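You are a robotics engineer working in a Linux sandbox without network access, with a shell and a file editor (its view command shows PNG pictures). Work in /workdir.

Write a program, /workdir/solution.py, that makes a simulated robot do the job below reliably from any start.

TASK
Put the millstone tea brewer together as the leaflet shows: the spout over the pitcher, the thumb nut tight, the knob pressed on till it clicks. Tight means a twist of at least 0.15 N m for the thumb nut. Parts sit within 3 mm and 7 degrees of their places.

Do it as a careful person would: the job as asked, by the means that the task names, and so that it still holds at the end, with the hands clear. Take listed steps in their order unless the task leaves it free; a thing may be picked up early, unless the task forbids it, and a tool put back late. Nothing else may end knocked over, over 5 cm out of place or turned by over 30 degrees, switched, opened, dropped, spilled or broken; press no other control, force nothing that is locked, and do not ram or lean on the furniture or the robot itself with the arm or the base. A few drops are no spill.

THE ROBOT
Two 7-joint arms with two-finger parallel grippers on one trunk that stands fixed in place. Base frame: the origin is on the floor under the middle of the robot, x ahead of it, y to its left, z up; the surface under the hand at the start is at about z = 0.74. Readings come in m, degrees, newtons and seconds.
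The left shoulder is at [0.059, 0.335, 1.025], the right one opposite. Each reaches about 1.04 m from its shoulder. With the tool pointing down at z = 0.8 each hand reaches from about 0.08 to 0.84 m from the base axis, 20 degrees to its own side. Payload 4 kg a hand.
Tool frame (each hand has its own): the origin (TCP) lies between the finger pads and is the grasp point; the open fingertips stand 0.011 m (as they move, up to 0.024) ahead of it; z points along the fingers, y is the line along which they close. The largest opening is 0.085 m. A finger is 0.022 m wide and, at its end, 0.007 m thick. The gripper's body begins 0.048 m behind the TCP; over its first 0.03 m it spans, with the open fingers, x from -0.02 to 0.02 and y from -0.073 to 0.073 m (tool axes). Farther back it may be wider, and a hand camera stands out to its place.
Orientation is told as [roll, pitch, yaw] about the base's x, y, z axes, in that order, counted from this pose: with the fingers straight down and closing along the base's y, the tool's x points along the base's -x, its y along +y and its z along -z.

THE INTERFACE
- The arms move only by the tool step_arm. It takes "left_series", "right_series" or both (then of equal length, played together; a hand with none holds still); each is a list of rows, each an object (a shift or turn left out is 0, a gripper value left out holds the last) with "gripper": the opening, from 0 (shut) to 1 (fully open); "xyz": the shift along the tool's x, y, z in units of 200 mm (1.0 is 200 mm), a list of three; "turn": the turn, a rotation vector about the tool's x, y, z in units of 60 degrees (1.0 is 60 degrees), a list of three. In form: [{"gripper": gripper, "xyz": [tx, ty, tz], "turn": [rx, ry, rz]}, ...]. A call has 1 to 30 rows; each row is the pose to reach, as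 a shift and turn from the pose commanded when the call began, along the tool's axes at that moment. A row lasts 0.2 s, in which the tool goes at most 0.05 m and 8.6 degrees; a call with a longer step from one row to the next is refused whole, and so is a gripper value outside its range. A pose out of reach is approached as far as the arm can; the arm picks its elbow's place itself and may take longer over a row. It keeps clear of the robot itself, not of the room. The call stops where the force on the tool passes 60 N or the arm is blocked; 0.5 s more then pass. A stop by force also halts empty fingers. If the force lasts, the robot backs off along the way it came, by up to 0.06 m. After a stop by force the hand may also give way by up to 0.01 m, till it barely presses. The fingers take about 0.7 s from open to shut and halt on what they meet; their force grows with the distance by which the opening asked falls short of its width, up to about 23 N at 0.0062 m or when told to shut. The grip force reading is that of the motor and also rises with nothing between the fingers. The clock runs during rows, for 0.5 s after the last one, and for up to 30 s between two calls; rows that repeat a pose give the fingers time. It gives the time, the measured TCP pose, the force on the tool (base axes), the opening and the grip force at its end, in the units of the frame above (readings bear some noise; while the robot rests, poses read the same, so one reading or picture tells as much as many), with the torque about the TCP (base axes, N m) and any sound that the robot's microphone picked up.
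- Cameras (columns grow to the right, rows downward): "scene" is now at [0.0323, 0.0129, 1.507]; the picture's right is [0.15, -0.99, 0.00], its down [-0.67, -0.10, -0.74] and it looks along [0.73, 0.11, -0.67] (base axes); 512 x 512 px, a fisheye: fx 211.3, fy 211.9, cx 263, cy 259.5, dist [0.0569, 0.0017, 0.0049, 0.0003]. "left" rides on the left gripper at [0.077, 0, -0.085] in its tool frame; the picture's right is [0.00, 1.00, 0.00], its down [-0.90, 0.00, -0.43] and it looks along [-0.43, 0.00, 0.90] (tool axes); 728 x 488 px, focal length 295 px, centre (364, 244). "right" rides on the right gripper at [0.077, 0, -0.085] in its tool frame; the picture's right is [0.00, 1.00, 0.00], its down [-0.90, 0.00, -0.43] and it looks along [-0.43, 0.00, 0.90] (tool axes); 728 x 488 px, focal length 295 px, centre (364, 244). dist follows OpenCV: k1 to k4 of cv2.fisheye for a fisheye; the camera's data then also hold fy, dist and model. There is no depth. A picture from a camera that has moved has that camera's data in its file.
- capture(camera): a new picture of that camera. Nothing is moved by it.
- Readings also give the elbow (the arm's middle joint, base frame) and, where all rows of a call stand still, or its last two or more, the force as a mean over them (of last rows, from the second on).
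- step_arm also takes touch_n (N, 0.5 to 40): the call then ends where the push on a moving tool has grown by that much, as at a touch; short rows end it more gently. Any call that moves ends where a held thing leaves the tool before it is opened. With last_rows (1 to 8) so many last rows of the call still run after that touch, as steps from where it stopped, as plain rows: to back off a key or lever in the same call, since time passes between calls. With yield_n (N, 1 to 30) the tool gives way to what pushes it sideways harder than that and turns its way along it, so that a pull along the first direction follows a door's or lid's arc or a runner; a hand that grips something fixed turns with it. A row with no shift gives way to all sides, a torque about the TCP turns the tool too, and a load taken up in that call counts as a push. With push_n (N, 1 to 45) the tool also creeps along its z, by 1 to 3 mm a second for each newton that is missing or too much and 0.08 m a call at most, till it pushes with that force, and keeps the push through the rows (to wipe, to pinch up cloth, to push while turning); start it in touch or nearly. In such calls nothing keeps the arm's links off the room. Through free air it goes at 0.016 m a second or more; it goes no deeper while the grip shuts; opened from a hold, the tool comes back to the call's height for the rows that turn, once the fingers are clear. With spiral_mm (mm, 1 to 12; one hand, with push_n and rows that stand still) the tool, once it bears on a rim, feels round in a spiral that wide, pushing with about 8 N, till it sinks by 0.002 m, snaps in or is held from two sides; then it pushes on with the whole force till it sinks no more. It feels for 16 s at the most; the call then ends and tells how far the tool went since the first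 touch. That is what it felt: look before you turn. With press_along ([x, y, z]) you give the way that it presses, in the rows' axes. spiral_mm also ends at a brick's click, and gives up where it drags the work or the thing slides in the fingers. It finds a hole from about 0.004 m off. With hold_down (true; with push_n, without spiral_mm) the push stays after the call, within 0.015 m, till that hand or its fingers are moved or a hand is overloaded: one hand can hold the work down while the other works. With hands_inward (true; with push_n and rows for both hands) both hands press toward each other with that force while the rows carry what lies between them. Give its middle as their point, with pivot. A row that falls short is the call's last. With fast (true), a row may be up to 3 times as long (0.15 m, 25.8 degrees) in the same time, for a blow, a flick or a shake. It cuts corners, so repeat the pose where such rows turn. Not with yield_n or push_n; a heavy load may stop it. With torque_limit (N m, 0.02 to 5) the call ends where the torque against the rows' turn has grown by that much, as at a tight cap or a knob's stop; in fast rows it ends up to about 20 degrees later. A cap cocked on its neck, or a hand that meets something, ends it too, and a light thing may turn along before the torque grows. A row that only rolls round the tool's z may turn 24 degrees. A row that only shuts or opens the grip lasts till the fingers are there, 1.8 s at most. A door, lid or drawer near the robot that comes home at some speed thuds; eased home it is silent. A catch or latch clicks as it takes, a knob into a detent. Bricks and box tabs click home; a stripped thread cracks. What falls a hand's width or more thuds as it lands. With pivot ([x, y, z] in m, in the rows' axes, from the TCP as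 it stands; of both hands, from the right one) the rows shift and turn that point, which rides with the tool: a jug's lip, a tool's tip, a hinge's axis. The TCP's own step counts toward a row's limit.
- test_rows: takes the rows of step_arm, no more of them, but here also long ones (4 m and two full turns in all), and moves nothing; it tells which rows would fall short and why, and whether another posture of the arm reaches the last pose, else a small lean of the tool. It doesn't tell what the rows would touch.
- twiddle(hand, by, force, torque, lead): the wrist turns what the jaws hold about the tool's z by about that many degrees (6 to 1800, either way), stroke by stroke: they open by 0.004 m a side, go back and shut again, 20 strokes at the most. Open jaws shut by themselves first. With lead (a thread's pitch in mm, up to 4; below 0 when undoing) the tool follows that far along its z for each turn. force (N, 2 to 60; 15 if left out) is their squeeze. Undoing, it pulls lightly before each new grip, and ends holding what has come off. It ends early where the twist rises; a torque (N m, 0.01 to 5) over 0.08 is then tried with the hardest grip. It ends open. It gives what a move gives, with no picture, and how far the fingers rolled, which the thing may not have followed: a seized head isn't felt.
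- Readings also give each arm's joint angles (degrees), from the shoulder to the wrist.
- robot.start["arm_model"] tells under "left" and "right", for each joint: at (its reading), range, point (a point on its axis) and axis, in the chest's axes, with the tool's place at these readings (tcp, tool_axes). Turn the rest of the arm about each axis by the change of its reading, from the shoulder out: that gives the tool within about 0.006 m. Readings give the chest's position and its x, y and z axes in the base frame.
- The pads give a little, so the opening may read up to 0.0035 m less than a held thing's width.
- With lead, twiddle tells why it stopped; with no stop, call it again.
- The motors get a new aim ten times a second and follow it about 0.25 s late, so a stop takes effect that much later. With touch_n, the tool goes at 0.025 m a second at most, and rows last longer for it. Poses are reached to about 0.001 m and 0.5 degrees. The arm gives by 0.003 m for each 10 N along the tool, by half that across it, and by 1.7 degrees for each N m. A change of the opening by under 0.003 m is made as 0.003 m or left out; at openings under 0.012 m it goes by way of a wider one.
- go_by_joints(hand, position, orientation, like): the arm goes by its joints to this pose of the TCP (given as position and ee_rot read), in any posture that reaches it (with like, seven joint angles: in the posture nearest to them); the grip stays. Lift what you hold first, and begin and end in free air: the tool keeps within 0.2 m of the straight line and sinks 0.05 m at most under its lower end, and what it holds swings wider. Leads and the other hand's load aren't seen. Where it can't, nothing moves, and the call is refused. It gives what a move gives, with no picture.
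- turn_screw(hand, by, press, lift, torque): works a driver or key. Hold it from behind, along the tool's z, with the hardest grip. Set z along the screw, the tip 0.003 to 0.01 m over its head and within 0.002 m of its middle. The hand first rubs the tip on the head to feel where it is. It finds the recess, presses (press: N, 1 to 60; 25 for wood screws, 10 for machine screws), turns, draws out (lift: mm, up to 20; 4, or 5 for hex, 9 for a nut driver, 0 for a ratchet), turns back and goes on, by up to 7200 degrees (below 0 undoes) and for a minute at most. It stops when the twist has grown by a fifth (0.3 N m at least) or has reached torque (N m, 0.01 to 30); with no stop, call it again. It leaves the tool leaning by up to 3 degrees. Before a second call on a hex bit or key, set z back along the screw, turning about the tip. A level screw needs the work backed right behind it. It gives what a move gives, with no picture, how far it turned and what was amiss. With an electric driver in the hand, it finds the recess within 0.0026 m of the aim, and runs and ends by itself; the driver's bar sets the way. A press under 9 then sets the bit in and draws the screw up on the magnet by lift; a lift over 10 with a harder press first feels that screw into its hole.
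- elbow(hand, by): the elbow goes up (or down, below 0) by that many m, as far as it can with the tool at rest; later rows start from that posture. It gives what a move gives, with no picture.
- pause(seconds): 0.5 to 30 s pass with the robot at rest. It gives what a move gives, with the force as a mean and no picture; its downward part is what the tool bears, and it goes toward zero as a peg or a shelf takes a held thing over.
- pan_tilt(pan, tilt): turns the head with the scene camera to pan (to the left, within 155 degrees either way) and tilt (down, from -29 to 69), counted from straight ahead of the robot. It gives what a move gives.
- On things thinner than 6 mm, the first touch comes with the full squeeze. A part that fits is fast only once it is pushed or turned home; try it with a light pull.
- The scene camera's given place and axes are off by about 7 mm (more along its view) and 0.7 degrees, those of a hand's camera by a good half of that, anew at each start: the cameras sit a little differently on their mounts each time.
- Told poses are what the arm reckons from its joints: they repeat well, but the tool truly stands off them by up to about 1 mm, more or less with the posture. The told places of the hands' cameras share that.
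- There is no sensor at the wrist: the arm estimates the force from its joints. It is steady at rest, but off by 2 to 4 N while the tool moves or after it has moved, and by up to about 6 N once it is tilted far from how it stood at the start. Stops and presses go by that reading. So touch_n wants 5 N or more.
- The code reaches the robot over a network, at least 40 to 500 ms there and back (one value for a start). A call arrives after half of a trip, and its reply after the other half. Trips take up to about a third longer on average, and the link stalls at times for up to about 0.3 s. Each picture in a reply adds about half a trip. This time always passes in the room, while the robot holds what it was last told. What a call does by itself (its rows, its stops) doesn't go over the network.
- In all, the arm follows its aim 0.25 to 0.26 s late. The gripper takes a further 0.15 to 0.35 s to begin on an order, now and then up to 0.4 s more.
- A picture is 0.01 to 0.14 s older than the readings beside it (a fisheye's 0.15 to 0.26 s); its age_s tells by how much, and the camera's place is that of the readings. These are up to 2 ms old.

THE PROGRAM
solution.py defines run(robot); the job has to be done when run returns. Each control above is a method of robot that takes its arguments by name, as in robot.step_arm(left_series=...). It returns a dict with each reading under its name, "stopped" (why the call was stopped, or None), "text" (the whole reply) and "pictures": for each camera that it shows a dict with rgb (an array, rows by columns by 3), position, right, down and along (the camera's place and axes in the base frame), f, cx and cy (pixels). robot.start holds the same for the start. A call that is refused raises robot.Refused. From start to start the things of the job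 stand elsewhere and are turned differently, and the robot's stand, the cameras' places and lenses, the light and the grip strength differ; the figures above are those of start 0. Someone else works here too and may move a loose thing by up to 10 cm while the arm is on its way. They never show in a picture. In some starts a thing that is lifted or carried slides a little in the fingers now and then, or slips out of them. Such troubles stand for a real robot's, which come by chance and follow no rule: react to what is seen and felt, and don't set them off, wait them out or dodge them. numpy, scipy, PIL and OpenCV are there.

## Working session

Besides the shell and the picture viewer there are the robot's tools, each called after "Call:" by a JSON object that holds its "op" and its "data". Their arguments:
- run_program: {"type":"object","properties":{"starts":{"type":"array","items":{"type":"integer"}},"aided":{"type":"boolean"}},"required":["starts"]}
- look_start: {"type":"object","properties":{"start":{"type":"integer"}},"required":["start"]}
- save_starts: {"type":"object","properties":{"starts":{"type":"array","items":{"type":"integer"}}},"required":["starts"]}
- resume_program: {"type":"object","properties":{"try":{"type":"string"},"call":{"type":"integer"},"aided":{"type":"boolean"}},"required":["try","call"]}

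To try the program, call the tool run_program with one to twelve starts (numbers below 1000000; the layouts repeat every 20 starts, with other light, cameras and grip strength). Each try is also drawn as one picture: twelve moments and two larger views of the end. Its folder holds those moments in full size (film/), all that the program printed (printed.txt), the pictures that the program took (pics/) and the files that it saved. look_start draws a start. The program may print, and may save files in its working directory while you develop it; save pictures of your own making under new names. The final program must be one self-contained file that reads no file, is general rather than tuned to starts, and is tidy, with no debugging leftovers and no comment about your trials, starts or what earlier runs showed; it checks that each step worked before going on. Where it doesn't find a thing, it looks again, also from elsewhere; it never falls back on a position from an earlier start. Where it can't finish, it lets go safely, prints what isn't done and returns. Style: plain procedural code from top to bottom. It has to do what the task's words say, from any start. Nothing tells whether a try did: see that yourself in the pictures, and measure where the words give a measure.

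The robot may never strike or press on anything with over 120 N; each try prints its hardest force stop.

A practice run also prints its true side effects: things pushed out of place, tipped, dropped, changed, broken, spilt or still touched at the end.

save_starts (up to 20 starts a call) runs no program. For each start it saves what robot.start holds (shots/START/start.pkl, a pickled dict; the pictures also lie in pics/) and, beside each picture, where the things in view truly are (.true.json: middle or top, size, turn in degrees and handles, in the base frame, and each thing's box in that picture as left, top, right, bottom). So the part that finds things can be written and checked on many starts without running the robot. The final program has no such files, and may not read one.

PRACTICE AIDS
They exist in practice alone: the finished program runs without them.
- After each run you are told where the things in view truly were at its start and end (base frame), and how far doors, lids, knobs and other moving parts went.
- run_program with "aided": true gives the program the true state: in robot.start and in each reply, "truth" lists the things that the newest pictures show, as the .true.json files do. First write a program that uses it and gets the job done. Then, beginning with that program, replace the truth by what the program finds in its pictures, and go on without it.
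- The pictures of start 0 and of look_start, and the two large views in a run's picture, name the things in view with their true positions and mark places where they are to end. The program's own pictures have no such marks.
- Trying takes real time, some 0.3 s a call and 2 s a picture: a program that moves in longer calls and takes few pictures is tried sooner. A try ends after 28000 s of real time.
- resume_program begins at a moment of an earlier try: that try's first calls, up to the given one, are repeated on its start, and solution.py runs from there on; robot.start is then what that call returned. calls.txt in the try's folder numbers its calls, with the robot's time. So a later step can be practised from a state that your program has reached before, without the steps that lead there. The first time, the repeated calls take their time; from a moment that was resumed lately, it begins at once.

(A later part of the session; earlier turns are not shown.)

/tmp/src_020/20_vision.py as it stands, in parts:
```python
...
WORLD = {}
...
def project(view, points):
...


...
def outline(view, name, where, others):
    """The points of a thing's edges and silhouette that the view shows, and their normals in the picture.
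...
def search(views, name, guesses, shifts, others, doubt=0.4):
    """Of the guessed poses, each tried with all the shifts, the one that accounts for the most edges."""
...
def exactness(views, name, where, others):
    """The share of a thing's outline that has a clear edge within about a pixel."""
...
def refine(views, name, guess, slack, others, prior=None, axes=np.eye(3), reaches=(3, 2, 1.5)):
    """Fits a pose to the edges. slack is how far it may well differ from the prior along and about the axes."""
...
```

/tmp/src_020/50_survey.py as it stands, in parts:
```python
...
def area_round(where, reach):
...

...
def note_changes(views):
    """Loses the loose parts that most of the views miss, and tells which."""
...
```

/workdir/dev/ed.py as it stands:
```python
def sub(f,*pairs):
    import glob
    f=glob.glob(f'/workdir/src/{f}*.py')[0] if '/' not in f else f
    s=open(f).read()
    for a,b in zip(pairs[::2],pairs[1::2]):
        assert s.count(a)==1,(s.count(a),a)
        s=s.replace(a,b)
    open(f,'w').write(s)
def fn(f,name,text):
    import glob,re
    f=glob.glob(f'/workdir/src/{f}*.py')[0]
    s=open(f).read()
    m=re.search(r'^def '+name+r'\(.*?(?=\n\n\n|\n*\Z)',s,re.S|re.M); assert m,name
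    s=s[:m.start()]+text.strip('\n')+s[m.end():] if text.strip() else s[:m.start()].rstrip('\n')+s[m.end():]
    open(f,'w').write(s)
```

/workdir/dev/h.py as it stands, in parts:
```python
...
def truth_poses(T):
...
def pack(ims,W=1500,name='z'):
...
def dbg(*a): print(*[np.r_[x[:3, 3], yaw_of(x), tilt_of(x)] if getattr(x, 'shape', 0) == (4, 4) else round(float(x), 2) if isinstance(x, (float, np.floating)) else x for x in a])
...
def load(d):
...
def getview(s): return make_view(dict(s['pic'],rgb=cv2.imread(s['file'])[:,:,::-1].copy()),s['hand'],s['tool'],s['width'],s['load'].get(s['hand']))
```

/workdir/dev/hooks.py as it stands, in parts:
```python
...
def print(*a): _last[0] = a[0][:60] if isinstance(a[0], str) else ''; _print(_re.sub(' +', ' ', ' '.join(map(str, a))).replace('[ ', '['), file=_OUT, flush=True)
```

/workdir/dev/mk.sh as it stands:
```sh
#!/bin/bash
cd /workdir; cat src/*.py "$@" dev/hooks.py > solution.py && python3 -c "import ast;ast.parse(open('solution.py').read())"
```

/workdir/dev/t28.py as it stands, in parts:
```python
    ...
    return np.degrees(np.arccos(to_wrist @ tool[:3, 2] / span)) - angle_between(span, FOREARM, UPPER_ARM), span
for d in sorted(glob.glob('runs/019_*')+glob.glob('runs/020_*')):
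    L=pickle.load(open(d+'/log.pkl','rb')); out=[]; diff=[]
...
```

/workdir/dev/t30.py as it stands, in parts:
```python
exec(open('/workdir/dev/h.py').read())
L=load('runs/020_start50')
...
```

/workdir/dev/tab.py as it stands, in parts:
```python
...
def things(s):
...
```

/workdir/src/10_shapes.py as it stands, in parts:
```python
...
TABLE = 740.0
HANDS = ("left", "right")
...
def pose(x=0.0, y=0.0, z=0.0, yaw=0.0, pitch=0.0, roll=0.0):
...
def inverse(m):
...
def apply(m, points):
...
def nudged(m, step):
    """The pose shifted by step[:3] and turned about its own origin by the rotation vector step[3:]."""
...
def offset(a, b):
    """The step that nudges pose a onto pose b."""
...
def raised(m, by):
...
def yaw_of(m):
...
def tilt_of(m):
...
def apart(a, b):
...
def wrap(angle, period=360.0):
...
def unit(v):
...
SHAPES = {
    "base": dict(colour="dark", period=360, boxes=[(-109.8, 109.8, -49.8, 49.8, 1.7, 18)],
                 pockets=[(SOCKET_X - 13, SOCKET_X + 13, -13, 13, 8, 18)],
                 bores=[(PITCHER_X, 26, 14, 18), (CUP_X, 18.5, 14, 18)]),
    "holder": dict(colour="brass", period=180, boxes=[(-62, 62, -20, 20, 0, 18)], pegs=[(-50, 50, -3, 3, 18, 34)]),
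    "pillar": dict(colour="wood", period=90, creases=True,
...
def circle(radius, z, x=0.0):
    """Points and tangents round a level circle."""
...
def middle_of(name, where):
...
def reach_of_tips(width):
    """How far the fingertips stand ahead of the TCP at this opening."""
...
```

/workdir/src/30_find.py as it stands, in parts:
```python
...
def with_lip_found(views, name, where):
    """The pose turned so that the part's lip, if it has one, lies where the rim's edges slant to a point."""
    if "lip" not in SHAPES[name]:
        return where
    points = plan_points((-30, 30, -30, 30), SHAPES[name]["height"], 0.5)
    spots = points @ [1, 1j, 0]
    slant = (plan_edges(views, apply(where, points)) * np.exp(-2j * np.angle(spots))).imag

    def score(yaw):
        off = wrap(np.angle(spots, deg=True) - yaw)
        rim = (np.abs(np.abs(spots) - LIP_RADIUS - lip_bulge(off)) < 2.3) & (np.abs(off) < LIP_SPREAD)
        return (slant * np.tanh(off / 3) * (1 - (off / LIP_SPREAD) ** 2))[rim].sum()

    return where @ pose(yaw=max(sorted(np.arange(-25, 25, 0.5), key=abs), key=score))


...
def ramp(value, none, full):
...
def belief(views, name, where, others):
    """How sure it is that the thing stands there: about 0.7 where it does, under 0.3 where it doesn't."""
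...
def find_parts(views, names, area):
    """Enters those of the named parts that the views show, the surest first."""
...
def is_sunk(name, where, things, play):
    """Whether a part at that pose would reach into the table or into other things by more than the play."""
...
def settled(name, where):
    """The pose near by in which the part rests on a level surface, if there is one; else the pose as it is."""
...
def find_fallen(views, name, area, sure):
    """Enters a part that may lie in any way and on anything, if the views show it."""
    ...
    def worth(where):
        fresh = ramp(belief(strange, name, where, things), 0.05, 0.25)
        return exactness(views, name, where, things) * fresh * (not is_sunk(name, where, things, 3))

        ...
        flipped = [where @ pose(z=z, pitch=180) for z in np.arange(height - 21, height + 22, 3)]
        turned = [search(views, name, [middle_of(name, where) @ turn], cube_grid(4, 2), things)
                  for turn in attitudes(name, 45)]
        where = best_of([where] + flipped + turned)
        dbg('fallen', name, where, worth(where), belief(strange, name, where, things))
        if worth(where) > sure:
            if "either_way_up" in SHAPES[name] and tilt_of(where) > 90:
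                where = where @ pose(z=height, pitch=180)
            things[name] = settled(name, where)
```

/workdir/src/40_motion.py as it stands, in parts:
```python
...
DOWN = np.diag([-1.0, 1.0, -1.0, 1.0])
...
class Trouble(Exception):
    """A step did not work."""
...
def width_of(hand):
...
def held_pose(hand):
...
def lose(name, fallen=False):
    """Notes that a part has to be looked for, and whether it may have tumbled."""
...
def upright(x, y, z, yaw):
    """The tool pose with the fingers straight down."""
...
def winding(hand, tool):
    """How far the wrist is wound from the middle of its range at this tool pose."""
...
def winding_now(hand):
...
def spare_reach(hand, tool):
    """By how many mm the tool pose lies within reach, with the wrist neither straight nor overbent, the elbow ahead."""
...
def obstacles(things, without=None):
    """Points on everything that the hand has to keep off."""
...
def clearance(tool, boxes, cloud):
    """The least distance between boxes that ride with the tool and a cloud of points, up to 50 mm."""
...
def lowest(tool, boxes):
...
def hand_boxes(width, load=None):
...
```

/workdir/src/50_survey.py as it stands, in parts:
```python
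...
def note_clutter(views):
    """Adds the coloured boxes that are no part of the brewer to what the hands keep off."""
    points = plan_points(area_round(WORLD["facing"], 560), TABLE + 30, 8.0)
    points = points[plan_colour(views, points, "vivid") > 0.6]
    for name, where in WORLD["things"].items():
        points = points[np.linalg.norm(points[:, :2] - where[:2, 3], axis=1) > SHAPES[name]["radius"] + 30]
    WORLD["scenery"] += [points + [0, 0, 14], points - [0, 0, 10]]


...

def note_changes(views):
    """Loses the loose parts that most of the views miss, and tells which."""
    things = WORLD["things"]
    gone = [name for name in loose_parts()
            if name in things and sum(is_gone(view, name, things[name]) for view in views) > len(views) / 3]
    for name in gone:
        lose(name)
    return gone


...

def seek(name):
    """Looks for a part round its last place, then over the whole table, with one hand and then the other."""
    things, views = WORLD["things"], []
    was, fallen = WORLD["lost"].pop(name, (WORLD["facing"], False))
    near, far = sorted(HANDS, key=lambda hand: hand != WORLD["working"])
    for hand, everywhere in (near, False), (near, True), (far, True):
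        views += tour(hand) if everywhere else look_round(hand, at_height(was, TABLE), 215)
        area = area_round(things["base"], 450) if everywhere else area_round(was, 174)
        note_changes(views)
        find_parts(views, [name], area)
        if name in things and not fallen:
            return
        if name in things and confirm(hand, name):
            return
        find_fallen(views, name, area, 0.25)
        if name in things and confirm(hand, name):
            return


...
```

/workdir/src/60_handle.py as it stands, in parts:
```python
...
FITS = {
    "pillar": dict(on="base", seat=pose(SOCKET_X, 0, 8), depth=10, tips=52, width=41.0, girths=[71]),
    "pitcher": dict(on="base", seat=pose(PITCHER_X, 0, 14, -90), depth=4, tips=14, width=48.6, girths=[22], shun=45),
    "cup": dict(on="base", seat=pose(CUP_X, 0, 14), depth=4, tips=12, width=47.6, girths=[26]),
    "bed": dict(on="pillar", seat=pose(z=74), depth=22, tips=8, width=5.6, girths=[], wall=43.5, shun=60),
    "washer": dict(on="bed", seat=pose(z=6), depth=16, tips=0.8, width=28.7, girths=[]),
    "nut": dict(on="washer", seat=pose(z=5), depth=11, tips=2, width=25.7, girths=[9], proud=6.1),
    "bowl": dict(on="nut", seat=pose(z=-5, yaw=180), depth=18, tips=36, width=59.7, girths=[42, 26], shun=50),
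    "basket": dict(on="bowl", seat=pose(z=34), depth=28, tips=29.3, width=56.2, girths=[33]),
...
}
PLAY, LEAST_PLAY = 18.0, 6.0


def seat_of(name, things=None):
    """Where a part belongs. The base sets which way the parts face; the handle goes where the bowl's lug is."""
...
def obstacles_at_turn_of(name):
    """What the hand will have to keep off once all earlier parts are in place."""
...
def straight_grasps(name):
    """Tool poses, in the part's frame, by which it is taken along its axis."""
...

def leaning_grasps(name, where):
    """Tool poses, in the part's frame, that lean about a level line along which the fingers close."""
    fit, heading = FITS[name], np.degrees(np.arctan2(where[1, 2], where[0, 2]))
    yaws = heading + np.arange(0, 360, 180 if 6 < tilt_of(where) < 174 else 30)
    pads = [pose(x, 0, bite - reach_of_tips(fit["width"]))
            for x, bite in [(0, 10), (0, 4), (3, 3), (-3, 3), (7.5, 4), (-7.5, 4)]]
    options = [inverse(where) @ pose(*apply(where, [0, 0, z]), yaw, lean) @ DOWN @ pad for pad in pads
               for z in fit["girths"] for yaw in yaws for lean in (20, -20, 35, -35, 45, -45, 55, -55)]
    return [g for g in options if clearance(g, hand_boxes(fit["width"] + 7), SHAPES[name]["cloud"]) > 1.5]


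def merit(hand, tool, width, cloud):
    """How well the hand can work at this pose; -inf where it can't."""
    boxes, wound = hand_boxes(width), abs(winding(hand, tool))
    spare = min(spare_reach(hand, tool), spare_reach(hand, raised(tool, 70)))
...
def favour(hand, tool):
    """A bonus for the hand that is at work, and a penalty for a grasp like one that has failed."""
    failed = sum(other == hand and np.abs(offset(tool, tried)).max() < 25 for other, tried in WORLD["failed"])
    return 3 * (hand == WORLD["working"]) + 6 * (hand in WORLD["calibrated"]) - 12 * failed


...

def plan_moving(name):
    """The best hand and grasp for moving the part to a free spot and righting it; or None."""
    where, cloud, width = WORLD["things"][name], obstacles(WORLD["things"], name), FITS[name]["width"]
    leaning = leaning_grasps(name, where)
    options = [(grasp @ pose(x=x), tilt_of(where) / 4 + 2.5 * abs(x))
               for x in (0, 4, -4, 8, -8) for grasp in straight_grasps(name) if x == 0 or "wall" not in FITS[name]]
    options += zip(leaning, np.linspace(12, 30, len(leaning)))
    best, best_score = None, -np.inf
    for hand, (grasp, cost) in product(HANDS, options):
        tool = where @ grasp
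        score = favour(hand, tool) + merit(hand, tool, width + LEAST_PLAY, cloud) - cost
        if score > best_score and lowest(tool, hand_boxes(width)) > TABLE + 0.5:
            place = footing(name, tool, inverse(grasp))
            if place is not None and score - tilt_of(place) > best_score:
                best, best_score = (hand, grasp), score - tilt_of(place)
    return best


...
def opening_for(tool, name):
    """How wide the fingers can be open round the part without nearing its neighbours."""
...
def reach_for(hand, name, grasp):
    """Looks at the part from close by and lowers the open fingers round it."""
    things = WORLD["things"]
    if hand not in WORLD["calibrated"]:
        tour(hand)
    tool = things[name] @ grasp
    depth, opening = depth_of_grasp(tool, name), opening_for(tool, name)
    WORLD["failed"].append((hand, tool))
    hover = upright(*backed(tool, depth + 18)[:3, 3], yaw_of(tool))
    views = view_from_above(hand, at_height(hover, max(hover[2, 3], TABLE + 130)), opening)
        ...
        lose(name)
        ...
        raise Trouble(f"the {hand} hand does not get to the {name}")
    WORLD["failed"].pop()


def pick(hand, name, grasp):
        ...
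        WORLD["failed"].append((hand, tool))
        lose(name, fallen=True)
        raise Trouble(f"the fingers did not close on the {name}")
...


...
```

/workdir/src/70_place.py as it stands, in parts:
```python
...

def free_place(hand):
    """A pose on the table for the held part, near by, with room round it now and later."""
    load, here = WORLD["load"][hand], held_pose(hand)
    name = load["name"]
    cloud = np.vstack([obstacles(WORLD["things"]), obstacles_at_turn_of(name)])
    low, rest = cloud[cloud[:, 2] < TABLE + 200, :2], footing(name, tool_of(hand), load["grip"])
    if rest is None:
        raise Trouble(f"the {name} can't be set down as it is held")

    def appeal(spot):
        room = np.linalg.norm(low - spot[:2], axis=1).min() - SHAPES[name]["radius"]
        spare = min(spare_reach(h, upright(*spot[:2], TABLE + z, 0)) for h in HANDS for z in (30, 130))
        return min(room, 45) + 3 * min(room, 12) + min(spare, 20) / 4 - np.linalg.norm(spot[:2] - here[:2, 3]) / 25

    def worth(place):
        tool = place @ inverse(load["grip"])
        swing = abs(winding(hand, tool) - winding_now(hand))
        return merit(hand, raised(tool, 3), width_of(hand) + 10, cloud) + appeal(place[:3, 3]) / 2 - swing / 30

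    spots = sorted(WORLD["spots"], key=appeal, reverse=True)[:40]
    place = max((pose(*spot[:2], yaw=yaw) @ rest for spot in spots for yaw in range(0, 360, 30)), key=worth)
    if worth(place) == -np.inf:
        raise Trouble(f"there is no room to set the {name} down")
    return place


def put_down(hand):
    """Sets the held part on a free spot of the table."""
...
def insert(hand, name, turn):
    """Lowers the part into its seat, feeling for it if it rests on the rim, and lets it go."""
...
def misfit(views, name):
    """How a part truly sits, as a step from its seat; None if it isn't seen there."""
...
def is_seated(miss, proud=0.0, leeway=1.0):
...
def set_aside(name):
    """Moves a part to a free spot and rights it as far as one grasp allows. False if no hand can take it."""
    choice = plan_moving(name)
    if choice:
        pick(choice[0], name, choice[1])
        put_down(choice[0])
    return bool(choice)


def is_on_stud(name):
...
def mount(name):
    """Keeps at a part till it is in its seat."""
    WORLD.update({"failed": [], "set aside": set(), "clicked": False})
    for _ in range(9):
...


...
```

```bash
cd /workdir && cat > dev/t31.py <<'E'
exec(open('/workdir/dev/h.py').read())
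import re
ims=[]; cases={}
for a in sys.argv[1:]:
    d,name=a.split(':'); d='runs/'+d.replace('_','_start'); L=load(d)
    w=WORLD['things'].get(name); 
    if w is None: w=WORLD['lost'][name][0] if name in WORLD['lost'] else seat_of(name)
    print(a,w[:3,3],round(tilt_of(w)))
    s=L['views'][-2]; v=getview(s); c=np.clip(project(v,middle_of(name,w)[:3,3]),[185,130],[728-185,488-130]).astype(int)
    m=cv2.imread(s['file'])
    for q in project(v,outline(v,name,w,WORLD['things'])[0])[::2]: cv2.circle(m,tuple(np.round(q).astype(int).tolist()),0,(0,255,0))
    m=m[c[1]-130:c[1]+130,c[0]-185:c[0]+185].copy(); cv2.putText(m,a,(3,14),0,.5,(0,0,255)); ims.append(m)
pack(ims)
E
python3 dev/t31.py 022_0:bowl 022_1:knob 022_2:nut 022_3:washer 022_4:nut 022_7:pillar 022_10:washer 022_11:handle; grep fallen runs/022_start8/dbg.txt | tail -4
```

```text
022_0:bowl [655.27  42.17 767.36] 65
022_1:knob [358.15 201.25 749.22] 88
022_2:nut [438.85 266.96 740.1 ] 17
022_3:washer [401.71 223.32 740.  ] 0
022_4:nut [ 576.56 -230.6   778.13] 70
022_7:pillar [430.88 263.9  782.41] 108
022_10:washer [472.12 112.59 740.  ] 0
022_11:handle [464.53 237.16 746.3 ] 88
#593 v127 fallen basket [603.7 284.1 870.7 98.5 134.7] 0.29 0.24
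#609 v131 fallen basket [614.8 280.6 875. 51.1 92.1] 0.07 0.12
#635 v137 fallen basket [374. -242.4 783.8 -43.6 159.3] 0.25 0.22
#651 v141 fallen basket [386.3 -247.8 776.1 177.6 175.2] 0.17 0.18
```

View /workdir/pics/z.png

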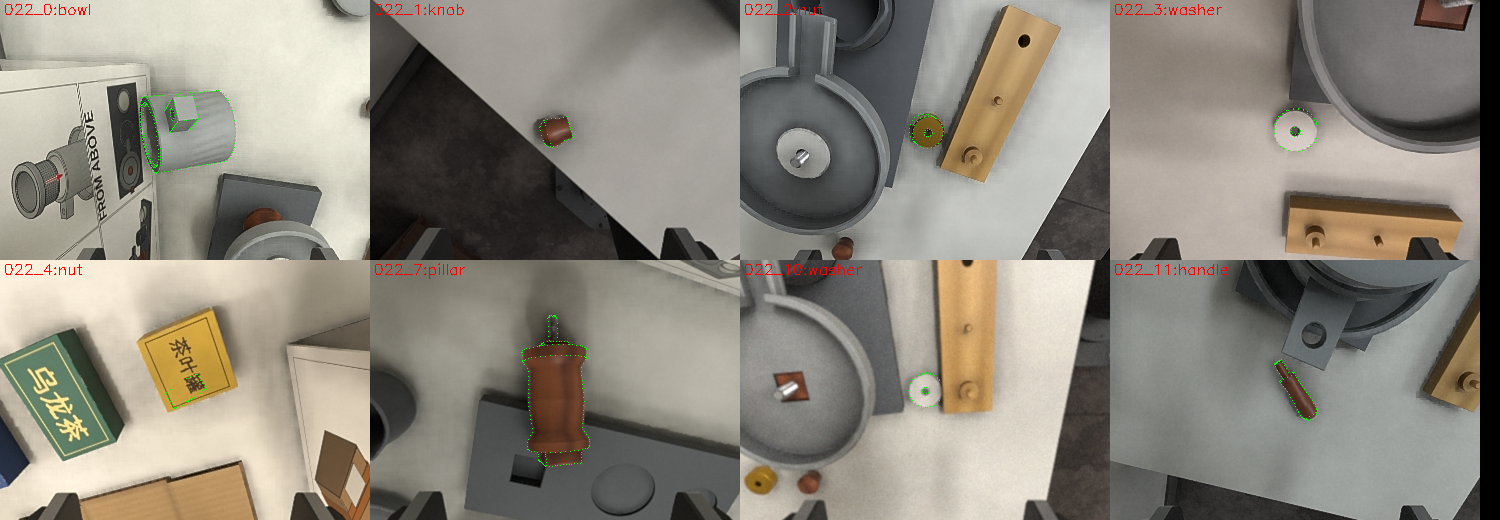

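```bash
cd /workdir && python3 - <<'E'
import sys; sys.path.insert(0,'dev')
from ed import *
sub('60','width=41.0, girths=[71])','width=41.0, girths=[71, 13])',
'width=28.7, girths=[])','width=28.7, girths=[3.5])',
'girths=[42, 26]','girths=[42, 26, 12]')
fn('60','leaning_grasps','''
def leaning_grasps(name, where):
    """Tool poses, in the part's frame, that lean any way with the fingers closing across its axis; and their risks."""
    fit, heading = FITS[name], np.degrees(np.arctan2(where[1, 2], where[0, 2]))
    lying, options = 6 < tilt_of(where) < 174, []
    holds = [(0, 10), (0, 4), (3, 3), (-3, 3), (7.5, 4), (-7.5, 4), (8.5, 1.5), (-8.5, 1.5)]
    for (x, bite), z, yaw, lean, spin in product(holds, fit["girths"], range(0, 360, 180 if lying else 20),
                                                 range(-55, 56, 11), (0, 12, -12, 25, -25) if lying else [0]):
        tool = pose(*apply(where, [0, 0, z]), heading + yaw, lean) @ DOWN @ pose(x, 0, bite - reach_of_tips(fit["width"]))
        risk = 22 + abs(x) - bite + abs(spin) / 2 + abs(z - fit["girths"][0]) / 4
        options.append((pose(yaw=spin) @ inverse(where) @ tool, risk))
    boxes = hand_boxes(fit["width"] + 7)
    return [(grasp, risk) for grasp, risk in options if clearance(grasp, boxes, SHAPES[name]["cloud"]) > 1.5]
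''')
fn('60','footing','''
def footings(name, grasp):
    """The ways in which a part held so can be set on the table: upright, on its side, upside down."""
    places = []
    for tilt in (0, 85, -85, 180):
        attitude = nudged(pose(), np.r_[0, 0, 0, tilt * unit(grasp[:3, 1] * [1, 1, 0])])
        foot = apply(attitude, SHAPES[name]["hull"])[:, 2].min()
        places.append(pose(*-middle_of(name, attitude)[:2, 3], TABLE - foot) @ attitude)
    return [place for place in places
            if tilt_of(place @ grasp) > 105 and lowest(place @ grasp, hand_boxes(FITS[name]["width"])) > TABLE - 1.5]
''')
fn('60','plan_moving','''
def plan_moving(name):
    """The best hand and grasp for moving the part to a free spot and righting it; or None."""
    where, cloud, width = WORLD["things"][name], obstacles(WORLD["things"], name), FITS[name]["width"]
    options = [(grasp @ pose(x=x), tilt_of(where) / 4 + 2.5 * abs(x))
               for x in (0, 4, -4, 8, -8) for grasp in straight_grasps(name) if x == 0 or "wall" not in FITS[name]]
    best, best_score = None, -np.inf
    for hand, (grasp, risk) in product(HANDS, options + leaning_grasps(name, where)):
        tool = where @ grasp
        score = favour(hand, tool) + merit(hand, tool, width + LEAST_PLAY, cloud) - risk
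        if score > best_score and lowest(tool, hand_boxes(width)) > TABLE + 0.4:
            score -= min(map(tilt_of, footings(name, grasp)), default=np.inf)
            if score > best_score:
                best, best_score = (hand, grasp), score
    return best
''')
fn('70','free_place','''
def free_place(hand):
    """A pose on the table for the held part, near by, with room round it now and later; upright if that can be."""
    load, here = WORLD["load"][hand], held_pose(hand)
    name, grasp = load["name"], inverse(load["grip"])
    cloud = np.vstack([obstacles(WORLD["things"]), obstacles_at_turn_of(name)])
    low = cloud[cloud[:, 2] < TABLE + 200]

    def appeal(spot):
        room = (np.linalg.norm(low[:, :2] - spot[:2], axis=1) - (low[:, 2] - TABLE) / 8).min() - SHAPES[name]["radius"]
        spare = min(spare_reach(h, upright(*spot[:2], TABLE + z, 0)) for h in HANDS for z in (30, 130))
        return min(room, 45) + 3 * min(room, 9) + min(spare, 20) / 4 - np.linalg.norm(spot[:2] - here[:2, 3]) / 25

    def worth(place):
        tool = place @ grasp
        swing = abs(winding(hand, tool) - winding_now(hand))
        room = min(clearance(place, [SHAPES[name]["bounds"]], low), 0) * (tilt_of(place) > 6)
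        return merit(hand, raised(tool, 3), width_of(hand) + 10, cloud) + 5 * room - swing / 30 - tilt_of(place)

    spots = sorted(((appeal(spot), *spot[:2]) for spot in WORLD["spots"]), reverse=True)
    options = [(rating, pose(x, y, yaw=yaw) @ rest) for rest in footings(name, grasp)[:2]
               for rating, x, y in spots[:30] + spots[30:120:4] for yaw in range(0, 360, 30)]
    scores = [rating / 2 + worth(place) for rating, place in options]
    if max(scores, default=-np.inf) == -np.inf:
        raise Trouble(f"there is no room to set the {name} down")
    return options[np.argmax(scores)][1]
''')
E
cat > dev/t32.py <<'E'
exec(open('/workdir/dev/h.py').read())
for a in sys.argv[1:]:
    d,name=a.split(':'); d='runs/'+d.replace('_','_start'); L=load(d)
    w=WORLD['things'][name]=WORLD['lost'][name][0]; WORLD['failed']=[]
    t=time.time(); c=plan_moving(name)
    if not c: print(a,None,time.time()-t); continue
    hand,g=c; tool=w@g; ft=[round(tilt_of(p)) for p in footings(name,g)]; op=opening_for(tool,name)-FITS[name]['width']
    WORLD['things'].pop(name); WORLD['load']={hand:dict(name=name,grip=inverse(g))}
    tool_of=lambda h:tool; width_of=lambda h:FITS[name]['width']; winding_now=lambda h:winding(h,tool)
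    t1=time.time(); p=free_place(hand)
    print(a,hand,'lean',round(180-tilt_of(tool)),'roll',round(np.degrees(np.arcsin(tool[2,1]))),'pad',apply(inverse(g),[0,0,(FITS[name]['girths']+[0])[0]])-[0,0,reach_of_tips(FITS[name]['width'])],ft,'play',round(op),'->',p[:3,3].round(),round(tilt_of(p)),round(180-tilt_of(p@g)),round(t1-t),round(time.time()-t1))
E
python3 dev/t32.py 022_0:bowl 022_1:knob 022_2:nut 022_3:washer 022_7:pillar 022_10:washer 022_11:handle; grep -h "fallen nut" runs/022_start2/dbg.txt | cut -d' ' -f5- | head -5
```

```text
022_0:bowl left lean 35 roll -11 pad [15.84  0.   -7.75] [85] play 15 -> [389. -31. 770.] 85 13 3 1
022_1:knob left lean 45 roll 12 pad [-8.5  0.  -1.5] [0, 85] play 6 -> [360. 177. 740.] 0 44 1 5
022_2:nut right lean 22 roll -7 pad [-3.  0. -3.] [0] play 6 -> [480.   8. 740.] 0 5 2 2
022_3:washer right lean 33 roll 0 pad [ 8.5  0.  -1.5] [0] play 7 -> [345. 289. 740.] 0 33 2 2
022_7:pillar left lean 11 roll 0 pad [  0.   0. -10.] [85] play 18 -> [482. 146. 760.] 85 34 3 1
022_10:washer right lean 22 roll 0 pad [-8.5 -0.  -1.5] [0] play 6 -> [483. 193. 740.] 0 22 2 2
022_11:handle right lean 25 roll 12 pad [ 8.5  0.  -1.5] [0, 85] play 18 -> [540.  40. 740.] 0 66 1 4
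[435.6 265.3 753. -61.4 165.1] 0.57 0.67
[438.2 267.2 740.2 -17.3 15.2] 0.6 0.68
[438.6 267.5 739.9 -31. 15.7] 0.59 0.67
[435.5 265.3 753.1 -38.7 164.8] 0.6 0.67
[435.6 265.2 753.2 -40.5 165.7] 0.59 0.68
```

```bash
cd /workdir && cat > dev/t33.py <<'E'
exec(open('/workdir/dev/h.py').read())
ims=[]
for d,ks in ('runs/022_start2',[-4,-3,-2,-1]),('runs/020_start26',[72,73,74,75]):
    L=load(d)
    for k in ks:
        s=L['views'][k]; v=getview(s); T=truth_poses(s['truth'])
        if 'nut' not in T: continue
        c=project(v,T['nut'][:3,3]+[0,0,6]).astype(int); m=cv2.imread(s['file'])[c[1]-36:c[1]+36,c[0]-36:c[0]+36]
        ims.append(cv2.resize((255*(m/255)**.7).astype('u1'),(185,185),interpolation=cv2.INTER_CUBIC))
pack(ims)
E
python3 dev/t33.py
```

```text
(no output)
```

View /workdir/pics/z.png

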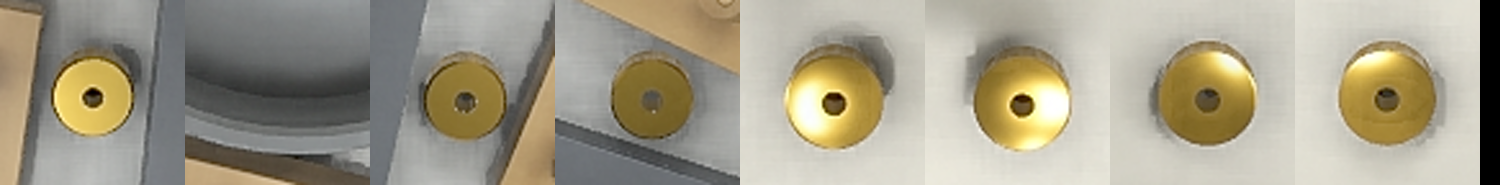

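```bash
cd /workdir && python3 - <<'E'
import sys,re; sys.path.insert(0,'dev')
from ed import *
sub('60','''    holds = [(0, 10), (0, 4), (3, 3), (-3, 3), (7.5, 4), (-7.5, 4), (8.5, 1.5), (-8.5, 1.5)]
''','',
'''PLAY, LEAST_PLAY = 18.0, 6.0''','''PLAY, LEAST_PLAY = 18.0, 6.0

# Where on the pads a part may be held: how far to the side of their middle, and how far behind their tips.
HOLDS = [(0, 10), (0, 4), (3, 3), (-3, 3), (7.5, 4), (-7.5, 4), (8.5, 1.5), (-8.5, 1.5)]''',
'product(holds,','product(HOLDS,',
'risk = 22 + abs(x) - bite + abs(spin) / 2','risk = 11 + abs(x) + 24 / bite + abs(spin) / 2',
'''            score -= min(map(tilt_of, footings(name, grasp)), default=np.inf)''','''            score -= min(map(tilt_of, footings(name, grasp)), default=np.inf) / 2''',
'''    WORLD["failed"].pop()
''','','''        WORLD["failed"].append((hand, tool))
        lose(name, fallen=True)''','''        lose(name, fallen=True)''',
'''a penalty for a grasp like one that has failed."""
    failed = sum(other == hand and np.abs(offset(tool, tried)).max() < 25 for other, tried in WORLD["failed"])''',
'''a penalty for a grasp like one that has been tried in vain."""
    tries = sum(other == hand and np.abs(offset(tool, tried)).max() < 25 for other, tried in WORLD["tried"])''',
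'- 12 * failed','- 12 * tries','WORLD["failed"].append','WORLD["tried"].append')
sub('70','"failed": []','"tried": []',
'''        put_down(choice[0])
    return bool(choice)''','''        put_down(choice[0])
        if tumbled and name in WORLD["things"]:
            lose(name, fallen=True)
    return bool(choice)''',
'''    choice = plan_moving(name)
    if choice:''','''    choice, tumbled = plan_moving(name), tilt_of(WORLD["things"][name]) > 6
    if choice:''')
sub('50','''    WORLD["scenery"] += [points + [0, 0, 14], points - [0, 0, 10]]''','''    WORLD["scenery"] += [points + [0, 0, 14], points - [0, 0, 10]]
    WORLD["clutter"] = points''',
'''        note_changes(views)
        find_parts(views, [name], area)
''','''        note_changes(views)
        if fallen and apart(was, seat_of(name)) < 40 and is_seated(misfit(views, name)[1], FITS[name].get("proud", 0)):
            things[name] = nudged(*misfit(views, name))
            return
        find_parts(views, [name], area)
''')
sub('30','''        fresh = ramp(belief(strange, name, where, things), 0.05, 0.25)
        return exactness(views, name, where, things) * fresh * (not is_sunk(name, where, things, 3))''',
'''        if is_sunk(name, where, things, 3) or np.any(np.linalg.norm(WORLD["clutter"] - where[:3, 3], axis=1) < 20):
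            return 0.0
        return exactness(views, name, where, things) * ramp(belief(strange, name, where, things), 0.05, 0.25)''',
'''            things[name] = settled(name, where)''','''            x, y, z = middle_of(name, where)[:3, 3]
            level = refine(views, name, pose(x, y, z - height / 2, yaw_of(where)), (5, 5, 5, 0.05, 0.05, 10), things)
            if tilt_of(where) < 25 and worth(level) > 0.88 * worth(where):
                where = level
            things[name] = settled(name, where)''')
E
cat > dev/t34.py <<'E'
exec(open('/workdir/dev/h.py').read())
import re,inspect as I
src=open('src/30_find.py').read(); m=re.search(r'^def with_lip_found.*?(?=\n\n\n)',src,re.S|re.M)
exec(m[0].replace('np.arange(-25, 25, 0.5)','np.arange(-180,180,1.)'))
out=[]
for d in sorted(glob.glob('runs/019_*')+glob.glob('runs/02[02]_*')):
    L=load(d)
    for m in re.finditer(r'v(\d+) relocate pitcher \[(.*?)\].*? y(-?\d+)\n',open(d+'/dbg.txt').read()):
        k=int(m[1]); p=list(map(float,m[2].split()))
        if p[4]>3: continue
        WORLD['mount']=L['views'][k]['mount']; w=pose(*p[:3],p[3]+int(m[3]))
        out.append(round(wrap(yaw_of(with_lip_found([getview(s) for s in L['views'][k-1:k+1]],'pitcher',w))-yaw_of(w))))
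print(out)
L=load('runs/022_start2'); WORLD['clutter']=WORLD['scenery'][-1]; find_fallen([getview(s) for s in L['views'][-4:]],'nut',area_round(pose(437,266),34),.3); dbg(WORLD['things']['nut'])
te=lambda *a:''
for d,n in ('runs/022_start4','nut'),('runs/022_start8','basket'),('runs/022_start2','nut'),('runs/022_start11','basket'),('runs/022_start3','washer'),('runs/022_start5','lid'),('runs/022_start1','knob'),('runs/022_start3','pitcher'),('runs/022_start2','cup'):
    L=load(d); k=int(re.search(r'v(\d+) DROPPED '+n,open(d+'/dbg.txt').read())[1]); WORLD['things']=L['views'][k+1]['things']; misfit([getview(s) for s in L['views'][k+1:k+5]],n)
E
python3 dev/t34.py
```

```text
[0, -2, -3, -1, -2, 3, 1, 0, 2, 0, 1, -1, -1, -1, 2, 1, -3, -1, 1, 3, -2, 3, 1, 3, 1, 1, 0, -3, -1, -3, 3, 3, -1, 2, -1, -1, -3, 0, 0, 2, -3, 1, 0, 0, 0, -3, 3, 1, 0, -3, -1, 0, -3, -1, -3, 1, 0, -1, -1, 0, 0, -3, 3, -3, 0, -1, 0, 3, 4, 0, 1, -1, 0, 3, -3, 2, -2, -1, 3, 0, 0, 1]
fallen nut [438.86 266.95 740.09 -49.37  16.74] 0.58 0.66
[435.87 265.4  740.   -48.26   0.  ]
inspect nut [-0.58 -0.11  6.01  0.14  0.91  0.  ] 0.88 
inspect basket [ 0.33 -0.2  -0.1  -0.42 -0.57 -0.  ] 0.74 
inspect nut [-1.34  1.11 -2.76 -0.15  3.15 -0.  ] 0.51 
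inspect basket [-0.55  0.6  -0.53  2.07  1.25 -0.01] 0.32 
inspect washer [ 0.17  0.32  7.02  0.33 -0.21  0.  ] 0.1 
inspect lid [ 0.92  0.99 -0.05  0.18 -1.83 -0.  ] 0.35 
inspect knob [0. 0. 0. 0. 0. 0.] 0.0 
inspect pitcher [-1.95 -1.29 -1.86 -0.86  3.06 31.35] 0.19 
inspect cup [-0.77 -0.26 -1.12  0.84  0.69  0.  ] 0.15 
```

```bash
cd /workdir && python3 - <<'E'
import sys,re; sys.path.insert(0,'dev')
from ed import *
sub('30','sorted(np.arange(-25, 25, 0.5), key=abs)','sorted(range(-180, 180), key=abs)')
sub('50','''        if fallen and apart(was, seat_of(name)) < 40 and is_seated(misfit(views, name)[1], FITS[name].get("proud", 0)):
            things[name] = nudged(*misfit(views, name))
            return
''','''        if fallen and find_in_seat(views, name):
            return
''','''def seek(name):''','''def find_in_seat(views, name):
    """Enters a part that has dropped right into its seat. False if it hasn't."""
    if FITS[name]["on"] in ["base"] + WORLD["done"]:
        seat, miss = misfit(views, name)
        if miss is not None and belief(views, name, nudged(seat, miss), WORLD["things"]) > 0.55:
            WORLD["things"][name] = nudged(seat, miss)
    return name in WORLD["things"]


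def seek(name):''')
E
dev/mk.sh dev/drop_main.py; cp -r src /tmp/src_023
```

```text
(no output)
```

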